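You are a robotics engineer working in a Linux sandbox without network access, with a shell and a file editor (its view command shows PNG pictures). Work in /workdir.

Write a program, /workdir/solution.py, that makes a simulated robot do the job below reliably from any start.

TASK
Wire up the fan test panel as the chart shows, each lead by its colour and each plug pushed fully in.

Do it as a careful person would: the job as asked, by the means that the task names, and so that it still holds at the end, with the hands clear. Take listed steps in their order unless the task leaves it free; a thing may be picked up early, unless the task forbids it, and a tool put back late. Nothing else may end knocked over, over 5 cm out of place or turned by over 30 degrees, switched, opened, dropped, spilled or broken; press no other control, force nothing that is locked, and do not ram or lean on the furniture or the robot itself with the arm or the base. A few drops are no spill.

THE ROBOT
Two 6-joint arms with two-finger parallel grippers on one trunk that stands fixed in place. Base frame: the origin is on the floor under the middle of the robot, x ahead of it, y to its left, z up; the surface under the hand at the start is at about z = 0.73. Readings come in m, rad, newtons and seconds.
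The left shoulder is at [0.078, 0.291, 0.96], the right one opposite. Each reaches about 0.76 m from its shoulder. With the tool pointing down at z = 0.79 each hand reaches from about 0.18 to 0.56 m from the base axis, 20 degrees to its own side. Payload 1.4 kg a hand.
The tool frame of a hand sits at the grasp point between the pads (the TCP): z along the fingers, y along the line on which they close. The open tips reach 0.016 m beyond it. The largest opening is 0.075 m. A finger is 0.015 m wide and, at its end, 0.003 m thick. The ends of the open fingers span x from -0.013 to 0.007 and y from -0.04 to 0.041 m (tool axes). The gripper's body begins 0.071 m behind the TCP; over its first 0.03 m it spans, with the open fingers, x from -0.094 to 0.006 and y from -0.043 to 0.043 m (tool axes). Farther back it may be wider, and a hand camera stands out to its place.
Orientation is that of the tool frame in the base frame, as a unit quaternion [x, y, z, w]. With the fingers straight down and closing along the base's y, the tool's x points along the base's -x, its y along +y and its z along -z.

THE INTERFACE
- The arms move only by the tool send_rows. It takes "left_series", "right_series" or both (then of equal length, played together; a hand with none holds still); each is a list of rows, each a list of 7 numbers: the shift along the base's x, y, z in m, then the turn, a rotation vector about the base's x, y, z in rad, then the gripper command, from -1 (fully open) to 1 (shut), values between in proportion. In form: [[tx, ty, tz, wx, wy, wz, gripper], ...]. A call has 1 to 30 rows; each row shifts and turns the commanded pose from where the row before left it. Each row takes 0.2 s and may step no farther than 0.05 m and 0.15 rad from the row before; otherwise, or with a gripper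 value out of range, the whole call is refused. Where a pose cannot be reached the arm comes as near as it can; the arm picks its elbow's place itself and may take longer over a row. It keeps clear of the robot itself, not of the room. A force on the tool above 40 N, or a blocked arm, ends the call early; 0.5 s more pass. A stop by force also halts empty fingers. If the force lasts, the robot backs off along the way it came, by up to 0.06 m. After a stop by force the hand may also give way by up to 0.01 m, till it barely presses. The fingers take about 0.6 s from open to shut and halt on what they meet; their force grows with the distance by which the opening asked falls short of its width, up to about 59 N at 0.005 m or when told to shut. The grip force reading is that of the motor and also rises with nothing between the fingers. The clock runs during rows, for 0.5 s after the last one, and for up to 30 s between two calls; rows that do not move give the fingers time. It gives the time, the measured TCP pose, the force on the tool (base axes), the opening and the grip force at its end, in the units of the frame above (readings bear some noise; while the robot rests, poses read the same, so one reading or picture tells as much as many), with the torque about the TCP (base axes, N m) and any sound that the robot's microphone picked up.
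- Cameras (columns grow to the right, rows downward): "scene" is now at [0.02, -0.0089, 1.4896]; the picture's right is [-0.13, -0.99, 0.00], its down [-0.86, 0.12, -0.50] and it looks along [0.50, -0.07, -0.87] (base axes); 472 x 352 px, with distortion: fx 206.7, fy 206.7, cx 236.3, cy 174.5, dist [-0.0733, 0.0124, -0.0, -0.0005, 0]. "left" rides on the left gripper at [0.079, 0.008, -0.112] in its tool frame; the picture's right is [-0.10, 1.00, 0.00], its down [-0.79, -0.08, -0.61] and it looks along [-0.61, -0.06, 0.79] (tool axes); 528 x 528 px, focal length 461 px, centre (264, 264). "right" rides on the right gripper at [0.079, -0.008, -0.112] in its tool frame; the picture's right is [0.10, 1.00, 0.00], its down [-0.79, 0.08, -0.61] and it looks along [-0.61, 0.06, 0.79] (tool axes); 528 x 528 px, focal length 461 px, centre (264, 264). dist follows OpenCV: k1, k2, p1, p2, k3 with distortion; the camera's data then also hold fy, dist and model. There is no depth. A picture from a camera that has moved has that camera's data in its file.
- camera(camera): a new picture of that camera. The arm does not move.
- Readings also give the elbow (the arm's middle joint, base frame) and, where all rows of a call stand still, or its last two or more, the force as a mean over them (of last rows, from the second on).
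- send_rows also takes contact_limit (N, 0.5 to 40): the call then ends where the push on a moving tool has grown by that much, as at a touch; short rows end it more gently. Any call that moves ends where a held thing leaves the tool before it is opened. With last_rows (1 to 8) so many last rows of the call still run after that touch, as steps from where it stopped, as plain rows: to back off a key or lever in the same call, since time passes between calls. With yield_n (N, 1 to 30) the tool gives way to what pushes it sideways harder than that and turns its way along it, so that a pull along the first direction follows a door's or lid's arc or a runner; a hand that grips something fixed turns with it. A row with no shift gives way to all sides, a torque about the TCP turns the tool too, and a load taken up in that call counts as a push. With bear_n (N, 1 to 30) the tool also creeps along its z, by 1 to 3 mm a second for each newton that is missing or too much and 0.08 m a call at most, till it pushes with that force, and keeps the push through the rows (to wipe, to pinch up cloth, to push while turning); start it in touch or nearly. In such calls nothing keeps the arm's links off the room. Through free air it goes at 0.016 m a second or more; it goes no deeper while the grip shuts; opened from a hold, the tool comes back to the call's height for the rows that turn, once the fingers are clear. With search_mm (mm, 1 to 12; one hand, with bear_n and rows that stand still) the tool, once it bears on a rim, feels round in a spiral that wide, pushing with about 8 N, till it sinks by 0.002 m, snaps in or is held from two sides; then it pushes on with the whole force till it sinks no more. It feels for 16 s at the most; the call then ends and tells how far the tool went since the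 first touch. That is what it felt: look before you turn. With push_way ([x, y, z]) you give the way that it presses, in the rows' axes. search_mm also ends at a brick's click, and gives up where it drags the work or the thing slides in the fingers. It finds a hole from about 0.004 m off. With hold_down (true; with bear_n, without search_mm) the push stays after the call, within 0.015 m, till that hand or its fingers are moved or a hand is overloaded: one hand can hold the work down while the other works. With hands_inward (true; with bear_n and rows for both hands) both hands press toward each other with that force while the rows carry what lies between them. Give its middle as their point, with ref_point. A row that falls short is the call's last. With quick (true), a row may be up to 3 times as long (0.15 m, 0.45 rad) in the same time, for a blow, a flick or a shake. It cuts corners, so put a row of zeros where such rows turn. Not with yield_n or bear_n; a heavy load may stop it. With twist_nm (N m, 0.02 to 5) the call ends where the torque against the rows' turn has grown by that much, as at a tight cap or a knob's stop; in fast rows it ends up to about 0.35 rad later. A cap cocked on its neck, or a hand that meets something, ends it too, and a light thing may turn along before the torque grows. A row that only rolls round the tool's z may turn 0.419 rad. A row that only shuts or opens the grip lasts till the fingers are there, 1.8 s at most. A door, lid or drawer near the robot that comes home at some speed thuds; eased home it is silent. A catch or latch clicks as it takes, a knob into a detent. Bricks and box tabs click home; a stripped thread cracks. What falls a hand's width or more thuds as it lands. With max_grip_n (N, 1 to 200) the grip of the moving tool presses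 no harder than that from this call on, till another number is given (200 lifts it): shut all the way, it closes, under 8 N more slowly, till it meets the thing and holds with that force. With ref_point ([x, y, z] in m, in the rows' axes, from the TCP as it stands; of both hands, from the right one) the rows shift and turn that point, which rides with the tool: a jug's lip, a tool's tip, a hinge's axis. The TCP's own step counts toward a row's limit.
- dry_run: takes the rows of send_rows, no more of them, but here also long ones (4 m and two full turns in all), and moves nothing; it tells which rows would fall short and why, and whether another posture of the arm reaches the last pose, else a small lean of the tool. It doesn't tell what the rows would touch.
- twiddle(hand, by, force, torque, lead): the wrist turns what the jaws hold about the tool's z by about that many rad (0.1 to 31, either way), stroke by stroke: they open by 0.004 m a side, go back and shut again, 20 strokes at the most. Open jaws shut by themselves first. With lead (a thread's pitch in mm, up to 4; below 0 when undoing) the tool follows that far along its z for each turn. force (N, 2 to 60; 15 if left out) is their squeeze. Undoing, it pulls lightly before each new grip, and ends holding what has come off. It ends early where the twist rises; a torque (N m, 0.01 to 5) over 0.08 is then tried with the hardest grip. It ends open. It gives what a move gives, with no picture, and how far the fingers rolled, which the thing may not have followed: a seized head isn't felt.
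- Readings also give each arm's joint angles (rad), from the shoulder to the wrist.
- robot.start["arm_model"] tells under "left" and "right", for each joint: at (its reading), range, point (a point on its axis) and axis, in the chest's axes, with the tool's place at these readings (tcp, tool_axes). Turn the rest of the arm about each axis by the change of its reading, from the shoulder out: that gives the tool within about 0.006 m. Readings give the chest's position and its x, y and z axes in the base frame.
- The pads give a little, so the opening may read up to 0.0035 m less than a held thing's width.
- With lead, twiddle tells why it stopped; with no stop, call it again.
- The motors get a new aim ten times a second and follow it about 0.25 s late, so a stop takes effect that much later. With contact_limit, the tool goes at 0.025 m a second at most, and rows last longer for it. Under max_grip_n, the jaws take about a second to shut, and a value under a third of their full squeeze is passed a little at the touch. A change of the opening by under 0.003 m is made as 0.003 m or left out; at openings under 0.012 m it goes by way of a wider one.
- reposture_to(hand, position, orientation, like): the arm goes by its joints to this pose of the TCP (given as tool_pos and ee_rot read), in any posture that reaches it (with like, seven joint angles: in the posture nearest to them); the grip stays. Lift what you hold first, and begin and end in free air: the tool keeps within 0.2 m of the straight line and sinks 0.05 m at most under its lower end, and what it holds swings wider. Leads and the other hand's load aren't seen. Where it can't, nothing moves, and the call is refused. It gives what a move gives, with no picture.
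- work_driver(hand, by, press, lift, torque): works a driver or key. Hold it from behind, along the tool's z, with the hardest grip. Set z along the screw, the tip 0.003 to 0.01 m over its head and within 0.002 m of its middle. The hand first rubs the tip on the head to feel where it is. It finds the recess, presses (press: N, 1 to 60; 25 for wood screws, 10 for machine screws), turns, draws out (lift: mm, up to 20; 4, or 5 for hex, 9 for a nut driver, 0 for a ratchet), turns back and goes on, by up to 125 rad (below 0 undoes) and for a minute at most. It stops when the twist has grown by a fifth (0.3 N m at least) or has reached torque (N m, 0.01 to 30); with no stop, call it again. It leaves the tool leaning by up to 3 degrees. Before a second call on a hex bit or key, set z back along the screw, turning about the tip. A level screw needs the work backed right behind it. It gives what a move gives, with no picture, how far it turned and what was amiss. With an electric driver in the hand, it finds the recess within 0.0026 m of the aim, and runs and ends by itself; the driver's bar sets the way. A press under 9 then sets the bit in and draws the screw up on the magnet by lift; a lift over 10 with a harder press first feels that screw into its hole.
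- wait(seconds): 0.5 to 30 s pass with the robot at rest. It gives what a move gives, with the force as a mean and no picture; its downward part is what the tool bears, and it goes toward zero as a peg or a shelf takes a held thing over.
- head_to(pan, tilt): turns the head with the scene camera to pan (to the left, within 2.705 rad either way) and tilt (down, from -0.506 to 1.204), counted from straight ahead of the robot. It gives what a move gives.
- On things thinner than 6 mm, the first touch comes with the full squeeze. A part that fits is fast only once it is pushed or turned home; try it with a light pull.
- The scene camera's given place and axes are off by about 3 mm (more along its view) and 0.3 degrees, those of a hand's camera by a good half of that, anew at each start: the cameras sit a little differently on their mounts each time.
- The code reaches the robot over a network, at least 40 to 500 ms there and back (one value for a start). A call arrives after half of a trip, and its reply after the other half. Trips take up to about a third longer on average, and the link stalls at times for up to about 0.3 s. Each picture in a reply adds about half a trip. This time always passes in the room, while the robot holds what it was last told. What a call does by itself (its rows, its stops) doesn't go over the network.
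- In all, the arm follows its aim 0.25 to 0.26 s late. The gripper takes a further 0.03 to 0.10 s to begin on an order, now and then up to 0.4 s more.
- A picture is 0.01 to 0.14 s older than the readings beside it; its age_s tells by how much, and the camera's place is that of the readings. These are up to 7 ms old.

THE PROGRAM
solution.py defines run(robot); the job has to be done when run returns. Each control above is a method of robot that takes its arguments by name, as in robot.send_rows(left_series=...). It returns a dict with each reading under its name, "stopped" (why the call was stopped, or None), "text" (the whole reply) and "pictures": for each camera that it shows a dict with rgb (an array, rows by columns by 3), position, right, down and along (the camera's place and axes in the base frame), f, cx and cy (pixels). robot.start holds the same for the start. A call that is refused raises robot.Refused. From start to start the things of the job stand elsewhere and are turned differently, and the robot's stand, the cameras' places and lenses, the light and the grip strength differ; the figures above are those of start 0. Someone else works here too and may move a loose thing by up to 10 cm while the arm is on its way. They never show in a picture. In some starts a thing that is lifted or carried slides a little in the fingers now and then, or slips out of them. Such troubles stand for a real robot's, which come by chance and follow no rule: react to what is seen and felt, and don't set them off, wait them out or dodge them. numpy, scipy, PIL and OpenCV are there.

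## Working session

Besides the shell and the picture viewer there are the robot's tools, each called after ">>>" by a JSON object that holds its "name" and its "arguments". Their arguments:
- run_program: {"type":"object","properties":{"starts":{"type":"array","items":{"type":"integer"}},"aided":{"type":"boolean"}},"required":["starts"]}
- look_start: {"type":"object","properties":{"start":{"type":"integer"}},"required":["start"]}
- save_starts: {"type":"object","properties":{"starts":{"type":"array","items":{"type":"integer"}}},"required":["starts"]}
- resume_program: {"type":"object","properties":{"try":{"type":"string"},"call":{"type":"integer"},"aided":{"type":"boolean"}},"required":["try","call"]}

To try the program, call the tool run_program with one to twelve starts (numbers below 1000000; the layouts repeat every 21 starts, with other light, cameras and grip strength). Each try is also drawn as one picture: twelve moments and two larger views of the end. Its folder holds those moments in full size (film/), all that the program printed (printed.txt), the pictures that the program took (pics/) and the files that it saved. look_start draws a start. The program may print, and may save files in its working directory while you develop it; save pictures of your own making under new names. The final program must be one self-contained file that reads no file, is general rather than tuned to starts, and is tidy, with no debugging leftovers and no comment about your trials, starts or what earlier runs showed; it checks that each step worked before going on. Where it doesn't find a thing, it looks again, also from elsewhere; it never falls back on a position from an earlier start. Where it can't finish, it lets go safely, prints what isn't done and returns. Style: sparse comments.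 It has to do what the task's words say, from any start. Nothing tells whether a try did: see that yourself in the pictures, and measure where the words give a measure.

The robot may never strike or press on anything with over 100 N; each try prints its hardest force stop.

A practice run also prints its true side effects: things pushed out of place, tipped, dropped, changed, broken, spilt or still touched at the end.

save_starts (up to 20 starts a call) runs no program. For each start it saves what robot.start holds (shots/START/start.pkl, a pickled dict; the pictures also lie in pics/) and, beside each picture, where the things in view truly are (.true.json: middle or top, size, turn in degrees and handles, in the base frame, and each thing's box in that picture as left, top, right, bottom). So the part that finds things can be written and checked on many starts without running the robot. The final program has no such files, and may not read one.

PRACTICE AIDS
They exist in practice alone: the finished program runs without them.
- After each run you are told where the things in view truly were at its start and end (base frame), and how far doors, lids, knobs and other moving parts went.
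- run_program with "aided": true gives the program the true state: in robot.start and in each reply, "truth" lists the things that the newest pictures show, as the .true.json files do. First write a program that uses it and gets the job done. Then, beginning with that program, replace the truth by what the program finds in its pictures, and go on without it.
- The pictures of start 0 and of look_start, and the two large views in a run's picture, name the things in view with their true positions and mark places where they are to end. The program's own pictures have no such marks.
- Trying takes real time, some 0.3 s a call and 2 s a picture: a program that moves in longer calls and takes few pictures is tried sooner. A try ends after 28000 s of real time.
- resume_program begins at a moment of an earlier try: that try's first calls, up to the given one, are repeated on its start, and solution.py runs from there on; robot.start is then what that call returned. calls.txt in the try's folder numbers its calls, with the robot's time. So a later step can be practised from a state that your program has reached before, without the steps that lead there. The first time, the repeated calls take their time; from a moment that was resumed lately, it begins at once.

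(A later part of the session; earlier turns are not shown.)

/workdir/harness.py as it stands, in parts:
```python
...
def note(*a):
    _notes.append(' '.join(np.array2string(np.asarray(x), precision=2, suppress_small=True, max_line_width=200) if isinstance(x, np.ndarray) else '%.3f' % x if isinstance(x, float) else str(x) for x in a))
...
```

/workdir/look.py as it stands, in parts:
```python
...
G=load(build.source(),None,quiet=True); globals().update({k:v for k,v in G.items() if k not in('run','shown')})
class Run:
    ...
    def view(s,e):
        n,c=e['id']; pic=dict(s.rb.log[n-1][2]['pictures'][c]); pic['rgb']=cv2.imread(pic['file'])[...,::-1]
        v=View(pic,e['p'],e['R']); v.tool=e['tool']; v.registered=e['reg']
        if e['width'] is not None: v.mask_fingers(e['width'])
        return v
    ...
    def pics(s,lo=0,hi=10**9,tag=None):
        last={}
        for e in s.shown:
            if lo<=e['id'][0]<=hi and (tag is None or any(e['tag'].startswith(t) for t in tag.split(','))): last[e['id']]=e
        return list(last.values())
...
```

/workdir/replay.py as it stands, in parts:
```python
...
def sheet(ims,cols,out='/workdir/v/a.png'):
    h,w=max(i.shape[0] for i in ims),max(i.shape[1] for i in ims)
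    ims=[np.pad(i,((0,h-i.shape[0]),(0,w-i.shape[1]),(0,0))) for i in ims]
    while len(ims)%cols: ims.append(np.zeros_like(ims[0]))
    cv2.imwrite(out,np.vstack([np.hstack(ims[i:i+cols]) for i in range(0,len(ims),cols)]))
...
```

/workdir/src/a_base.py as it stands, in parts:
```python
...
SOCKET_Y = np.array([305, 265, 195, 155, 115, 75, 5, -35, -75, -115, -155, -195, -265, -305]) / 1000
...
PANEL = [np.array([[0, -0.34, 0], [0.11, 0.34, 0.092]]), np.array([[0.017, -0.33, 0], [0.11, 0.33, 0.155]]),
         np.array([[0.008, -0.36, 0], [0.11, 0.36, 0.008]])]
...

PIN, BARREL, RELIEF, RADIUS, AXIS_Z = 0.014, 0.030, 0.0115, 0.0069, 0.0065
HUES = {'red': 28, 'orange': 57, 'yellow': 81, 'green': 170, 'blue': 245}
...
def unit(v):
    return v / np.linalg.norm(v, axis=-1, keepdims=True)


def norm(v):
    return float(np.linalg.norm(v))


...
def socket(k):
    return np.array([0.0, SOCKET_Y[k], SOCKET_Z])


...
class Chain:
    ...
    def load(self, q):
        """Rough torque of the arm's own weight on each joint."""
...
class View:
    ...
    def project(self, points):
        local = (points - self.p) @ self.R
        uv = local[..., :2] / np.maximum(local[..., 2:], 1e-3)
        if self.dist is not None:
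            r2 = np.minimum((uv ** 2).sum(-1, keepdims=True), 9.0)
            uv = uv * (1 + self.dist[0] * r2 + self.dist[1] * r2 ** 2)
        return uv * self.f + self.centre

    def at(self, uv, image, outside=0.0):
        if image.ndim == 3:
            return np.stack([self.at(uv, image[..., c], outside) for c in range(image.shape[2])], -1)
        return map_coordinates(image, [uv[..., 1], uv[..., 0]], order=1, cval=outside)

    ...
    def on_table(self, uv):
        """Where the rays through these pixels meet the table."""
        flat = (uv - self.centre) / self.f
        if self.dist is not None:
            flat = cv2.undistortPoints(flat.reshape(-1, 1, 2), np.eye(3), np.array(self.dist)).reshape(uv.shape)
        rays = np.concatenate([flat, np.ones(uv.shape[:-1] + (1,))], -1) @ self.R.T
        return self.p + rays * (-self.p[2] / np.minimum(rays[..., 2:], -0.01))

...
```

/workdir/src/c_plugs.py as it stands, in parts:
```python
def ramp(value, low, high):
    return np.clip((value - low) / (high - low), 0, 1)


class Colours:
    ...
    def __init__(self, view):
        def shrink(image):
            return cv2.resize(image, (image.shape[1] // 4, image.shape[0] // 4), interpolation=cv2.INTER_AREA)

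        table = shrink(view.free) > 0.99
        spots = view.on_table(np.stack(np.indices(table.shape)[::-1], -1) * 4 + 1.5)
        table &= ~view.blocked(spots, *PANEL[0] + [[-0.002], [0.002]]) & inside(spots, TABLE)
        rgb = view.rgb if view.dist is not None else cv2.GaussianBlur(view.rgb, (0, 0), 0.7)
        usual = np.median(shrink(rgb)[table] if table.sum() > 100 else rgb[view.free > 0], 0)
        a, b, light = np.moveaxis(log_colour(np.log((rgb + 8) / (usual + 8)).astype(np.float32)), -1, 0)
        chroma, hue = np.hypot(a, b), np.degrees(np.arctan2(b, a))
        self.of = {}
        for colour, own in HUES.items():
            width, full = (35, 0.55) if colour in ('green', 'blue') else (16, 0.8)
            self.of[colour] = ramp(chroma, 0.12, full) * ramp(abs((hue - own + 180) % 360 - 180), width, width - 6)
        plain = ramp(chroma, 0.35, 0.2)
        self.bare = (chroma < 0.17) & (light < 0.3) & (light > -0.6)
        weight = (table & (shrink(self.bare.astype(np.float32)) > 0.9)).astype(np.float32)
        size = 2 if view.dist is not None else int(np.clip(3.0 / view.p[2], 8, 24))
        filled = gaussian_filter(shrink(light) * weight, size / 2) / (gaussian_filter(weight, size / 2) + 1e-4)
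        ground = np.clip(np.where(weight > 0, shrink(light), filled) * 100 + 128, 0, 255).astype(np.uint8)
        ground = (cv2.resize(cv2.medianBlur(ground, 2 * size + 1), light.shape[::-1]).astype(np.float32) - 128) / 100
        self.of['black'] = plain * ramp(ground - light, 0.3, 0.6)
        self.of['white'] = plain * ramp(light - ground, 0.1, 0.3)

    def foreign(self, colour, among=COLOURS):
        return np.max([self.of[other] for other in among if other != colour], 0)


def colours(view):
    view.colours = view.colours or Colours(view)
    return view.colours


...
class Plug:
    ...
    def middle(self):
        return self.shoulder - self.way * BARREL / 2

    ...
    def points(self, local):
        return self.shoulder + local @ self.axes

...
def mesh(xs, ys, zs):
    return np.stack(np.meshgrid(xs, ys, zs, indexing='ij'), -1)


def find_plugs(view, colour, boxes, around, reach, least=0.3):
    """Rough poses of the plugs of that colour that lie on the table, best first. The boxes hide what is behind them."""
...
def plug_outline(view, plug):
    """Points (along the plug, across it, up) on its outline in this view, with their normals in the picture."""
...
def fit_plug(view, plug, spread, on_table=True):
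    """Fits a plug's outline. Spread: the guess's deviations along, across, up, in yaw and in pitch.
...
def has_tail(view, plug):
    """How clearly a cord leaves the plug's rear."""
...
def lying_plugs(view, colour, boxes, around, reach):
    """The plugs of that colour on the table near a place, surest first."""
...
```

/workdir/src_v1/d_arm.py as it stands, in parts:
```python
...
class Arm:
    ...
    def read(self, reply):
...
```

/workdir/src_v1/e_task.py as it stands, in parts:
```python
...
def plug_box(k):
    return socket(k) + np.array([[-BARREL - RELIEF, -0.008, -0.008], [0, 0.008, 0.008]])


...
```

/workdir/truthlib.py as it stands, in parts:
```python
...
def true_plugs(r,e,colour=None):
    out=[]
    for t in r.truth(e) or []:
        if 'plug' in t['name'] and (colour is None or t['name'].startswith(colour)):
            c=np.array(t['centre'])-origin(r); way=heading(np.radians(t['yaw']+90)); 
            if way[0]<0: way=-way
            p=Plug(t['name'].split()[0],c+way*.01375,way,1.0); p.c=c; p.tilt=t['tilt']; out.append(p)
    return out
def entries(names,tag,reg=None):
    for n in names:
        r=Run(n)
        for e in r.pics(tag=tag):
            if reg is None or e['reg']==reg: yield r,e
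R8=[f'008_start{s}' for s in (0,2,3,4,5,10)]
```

```bash
cd /workdir && cat > g35.py <<'E'
from truthlib import *
for n in ('008_start3','008_start5','008_start10'):
    r=Run(n); e=r.pics(tag='scene')[0]; v=r.view(e)
    for c in ('black','white','orange'):
        print(n,c,[(tuple((p.middle[:2]*1000).round().astype(int).tolist()),round(p.score,2),round(has_tail(v,p),2)) for p in find_plugs(v,c,PANEL,(-0.1,0),(0.22,0.58),least=.55)[:5]])
res={}
for r,e in list(entries(R8,'lying,spot',True))[::2]:
    v=r.view(e); tp=true_plugs(r,e)
    for p in tp:
        k=int(np.argmin(abs(SOCKET_Y-p.c[1])))
        if norm(p.shoulder-socket(k))>.0015: continue
        uv=v.project(socket(k)-np.outer([0,.02,.04],X))
        if not (v.at(uv,v.free)>.99).all(): continue
        f=fit_plug(v,Plug(p.colour,socket(k)-X*.002,X),[.004,.0004,.0004,.02,.02],False)
        res.setdefault(p.colour,[]).append((f.score,-f.shoulder[0]*1000) if f else (0,np.nan))
for c,a in res.items():
    a=np.array(a); print(c,len(a),'score',np.percentile(a[:,0],[0,10,50]),'gap',np.nanpercentile(a[:,1],[0,10,50,90,100]))
E
python3 g35.py; python3 - <<'E'
import pickle
st,log=pickle.load(open('/workdir/runs/008_start2/log.pkl','rb'))
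for n,k,r in log:
    if isinstance(r,dict) and 'out of reach' in r['text']: print([l for l in r['text'].split('\n') if 'reach' in l],[k for k in r if 'reach' in k]); break
import collections
c=collections.Counter()
for s in (0,2,3,4,5,10):
    for n,k,r in pickle.load(open(f'/workdir/runs/008_start{s}/log.pkl','rb'))[1]:
        if isinstance(r,dict): c[str(r.get('heard'))[:60]]+=1; c[str(r['stopped'])[18:90].split('hand')[-1]]+=1
print(c)
E
```

```text
008_start3 black [((-186, 516), 0.91, np.float32(1.0)), ((-60, -52), 0.9, np.float32(0.55)), ((-50, 16), 0.9, np.float32(0.5)), ((-330, 544), 0.82, np.float32(1.0)), ((-266, 614), 0.74, np.float32(1.0))]
008_start3 white [((-110, -176), 0.93, np.float32(0.88)), ((-126, -110), 0.82, np.float32(0.67)), ((-152, -184), 0.6, np.float32(0.99))]
008_start3 orange [((-60, -330), 0.88, np.float32(0.36)), ((-54, -262), 0.87, np.float32(0.35)), ((-66, -262), 0.84, np.float32(0.38)), ((-228, 306), 0.65, np.float32(0.6)), ((-202, 300), 0.6, np.float32(0.64))]
008_start5 black [((-86, 0), 0.97, np.float32(0.79)), ((-76, 70), 0.95, np.float32(0.82)), ((-170, 520), 0.93, np.float32(1.0)), ((60, 602), 0.71, np.float32(0.97)), ((36, 580), 0.7, np.float32(1.0))]
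008_start5 white [((-220, -554), 1.06, np.float32(1.0)), ((-84, -130), 0.99, np.float32(0.95)), ((-108, -552), 0.93, np.float32(1.0)), ((-150, -552), 0.92, np.float32(1.0)), ((-114, -68), 0.92, np.float32(0.63))]
008_start5 orange [((-148, -334), 0.96, np.float32(0.61)), ((-156, -398), 0.92, np.float32(0.59))]
008_start10 black [((-326, 452), 1.01, np.float32(1.0)), ((-78, -124), 0.94, np.float32(0.73)), ((-114, -52), 0.89, np.float32(0.5)), ((-322, -484), 0.75, np.float32(1.0)), ((-318, -432), 0.66, np.float32(1.0))]
008_start10 white [((-112, -88), 1.0, np.float32(0.97)), ((-116, -158), 0.99, np.float32(0.92)), ((-306, -542), 0.88, np.float32(0.62)), ((-306, -516), 0.78, np.float32(0.8)), ((-158, -88), 0.67, np.float32(1.0))]
008_start10 orange [((48, -460), 0.83, np.float32(0.25)), ((42, -392), 0.83, np.float32(0.27))]
red 11 score [0.95 0.96 0.98] gap [-2.49 -2.28 -1.62 -1.23 -1.2 ]
green 31 score [0.77 0.88 0.93] gap [-2.65 -2.03 -1.53 -1.   -0.44]
white 12 score [0.91 0.99 1.  ] gap [0.08 0.09 0.33 0.7  0.75]
black 3 score [0.94 0.95 0.98] gap [-1.25 -1.22 -1.07 -0.94 -0.9 ]
["left hand out of reach, approached as far as the arm can: row 10 (row 10: the arm would meet the robot's body; short by 0.008 m and 0.017 rad)"] ['left hand out of reach, approached as far as the arm can']
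Counter({'None': 2580, '': 2529, 'snap': 48, '): the arm was blocked; the commanded pose is now the measured': 39, '): the arm was blocked; the commanded pose is now the measured ': 27, '): the force on the tool passed its limit at 40 N (the reading': 12, '): the arm was blocked; the commanded pose is now the measure': 9, '): the force on the tool passed its limit at 40 N (the readings': 8, '): the force on the tool passed its limit at 40 N (the readin': 3, '): the force on the tool passed its limit at 46 N (the readings': 1})
```

```bash
cd /workdir && cat >> src/c_plugs.py <<'E'


def clutter(view, without=None):
    """How surely each pixel shows some lead; a mere shadow counts for little."""
    maps = colours(view).of
    return np.max([own * colours(view).deep if colour == 'black' else own for colour, own in maps.items() if colour != without], 0)


def is_covered(view, plug):
    """Whether a cord lies over the plug or where the fingers are to come down."""
    body = np.zeros(view.grey.shape, np.uint8)
    outline = view.project(plug.points(plug_outline(view, plug)[0])).astype(np.int32)
    cv2.fillConvexPoly(body, cv2.convexHull(outline), 1)
    reach = round(0.003 * view.f[0] / norm(plug.middle - view.p))
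    body = cv2.dilate(body, np.ones((2 * reach + 1,) * 2, np.uint8))
    lead = np.where(body, colours(view).foreign(plug.colour, list(HUES) + ['white'] * (plug.colour != 'black')), clutter(view))
    if plug.colour == 'black':
        lead = np.maximum(lead, colours(view).of['white'])
    uv = view.project(plug.points(mesh(np.arange(-0.036, -0.003, 0.001), np.arange(-0.015, 0.0151, 0.001), 0)))
    area = (view.at(uv, lead * view.free) > 0.5).sum()
    note('cover', plug.colour, area)
    return area > 30


def trace_cord(view, plug):
    """Points every 5 mm along the plug's cord, as far as it shows."""
    own = colours(view).of[plug.colour]
    hidden = np.maximum(colours(view).foreign(plug.colour), 1 - view.free)
    reward = gaussian_filter(np.maximum(own * view.free, 0.6 * hidden), 2.0) - 0.45
    paths, yaws, scores = plug.points(-X * (BARREL + RELIEF))[None, None], np.array([plug.yaw + np.pi]), np.zeros(1)
    paths[..., 2] = 2 * CORD_R
    bends = np.linspace(-0.36, 0.36, 7)
    for _ in range(36):
        yaws = (yaws[:, None] + bends).ravel()
        paths = np.repeat(paths, len(bends), 0)
        ends = paths[:, -1] + 0.005 * np.c_[np.cos(yaws), np.sin(yaws), 0 * yaws]
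        scores = (scores[:, None] - 2.5 * bends ** 2).ravel() + view.at(view.project(ends), reward)
        order = np.argsort(-scores)
        keep = order[np.sort(np.unique(np.round(np.c_[ends[order] / 0.0012, yaws[order] / 0.15]), axis=0, return_index=True)[1])[:80]]
        paths, yaws, scores = np.concatenate([paths, ends[:, None]], 1)[keep], yaws[keep], scores[keep]
    return paths[0, :1 + np.argmax(np.cumsum(view.at(view.project(paths[0]), reward, -0.1)))]


def free_stretches(view, plug):
    """Places where the plug's cord can be pinched, nearest first.

    Each is given as the length of lead from there to the shoulder and the plug as if that were straight.
    """
    path, lead = trace_cord(view, plug), np.maximum(clutter(view), 1 - view.free)
    flanks = np.r_[np.arange(-0.012, -0.0045, 0.001), np.arange(0.005, 0.0125, 0.001)]
    for k in range(2, len(path) - 2):
        way, length = unit(path[k - 2] - path[k + 2]), BARREL + RELIEF + 0.005 * k
        straight = Plug(plug.colour, path[k] + way * length, way)
        along = np.linspace(-0.01, 0.01, 11) - length
        core, sides = (view.project(straight.points(mesh(along, across, 0))) for across in ([-0.001, 0, 0.001], flanks))
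        if (view.at(core, colours(view).of[plug.colour]).max(1) > 0.4).all() and (view.at(sides, lead, 1) > 0.5).mean() < 0.05:
            yield length, straight
E
python3 - <<'E'
s=open('/workdir/src/c_plugs.py').read()
s=s.replace("""        self.of['white'] = plain""","""        self.deep = ramp(ground - light, 0.5, 0.8)
        self.of['white'] = plain""")
open('/workdir/src/c_plugs.py','w').write(s)
s=open('/workdir/src/a_base.py').read()
s=s.replace("PIN, BARREL, RELIEF, RADIUS, AXIS_Z = 0.014, 0.030, 0.0115, 0.0069, 0.0065","PIN, BARREL, RELIEF, RADIUS, AXIS_Z, CORD_R = 0.014, 0.030, 0.0115, 0.0069, 0.0065, 0.0022")
open('/workdir/src/a_base.py','w').write(s)
E
cat > g36.py <<'E'
from truthlib import *
import look
ims=[]; seen=[]
areas=[]; G['note']=lambda *a: areas.append(a[-1])
for r,e in entries(R8,'lying',True):
    c=e['tag'].split()[1]
    v=r.view(e); tp=true_plugs(r,e); centre=v.on_table(np.array([264.,200.]))
    boxes=PANEL+[plug_box(k) for k in range(14) if any(norm(p.shoulder-socket(k))<.01 for p in tp)]
    for p in lying_plugs(v,c,boxes,centre,(.17,.2)):
        if any(d==r.d and norm(p.middle-q)<.004 for d,q in seen): continue
        seen.append((r.d,p.middle)); cov=is_covered(v,p); a=areas[-1]
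        if a<8: continue
        im=v.rgb[...,::-1].astype(np.uint8).copy(); path=trace_cord(v,p)
        for u in v.project(path): cv2.circle(im,tuple(u.round().astype(int).tolist()),1,(255,0,255),-1)
        for L,st in list(free_stretches(v,p))[:1]:
            cv2.polylines(im,[v.project(st.points(np.array([[.01-L,.012,0],[.01-L,-.012,0],[-.01-L,-.012,0],[-.01-L,.012,0]]))).astype(np.int32)],True,(0,255,255),1)
        u=np.clip(v.project(p.middle-p.way*.03),[110,130],[418,398]).astype(int)
        im=im[u[1]-130:u[1]+130,u[0]-110:u[0]+110][::-1,::-1].copy(); cv2.putText(im,f'{c} {a}',(2,17),0,.55,(0,255,255),1); ims.append((a,im))
print(len(seen),len(ims)); ims.sort(key=lambda x:x[0]); sheet([i for a,i in ims[:35]],7)
E
python3 g36.py
```

```text
94 25
```

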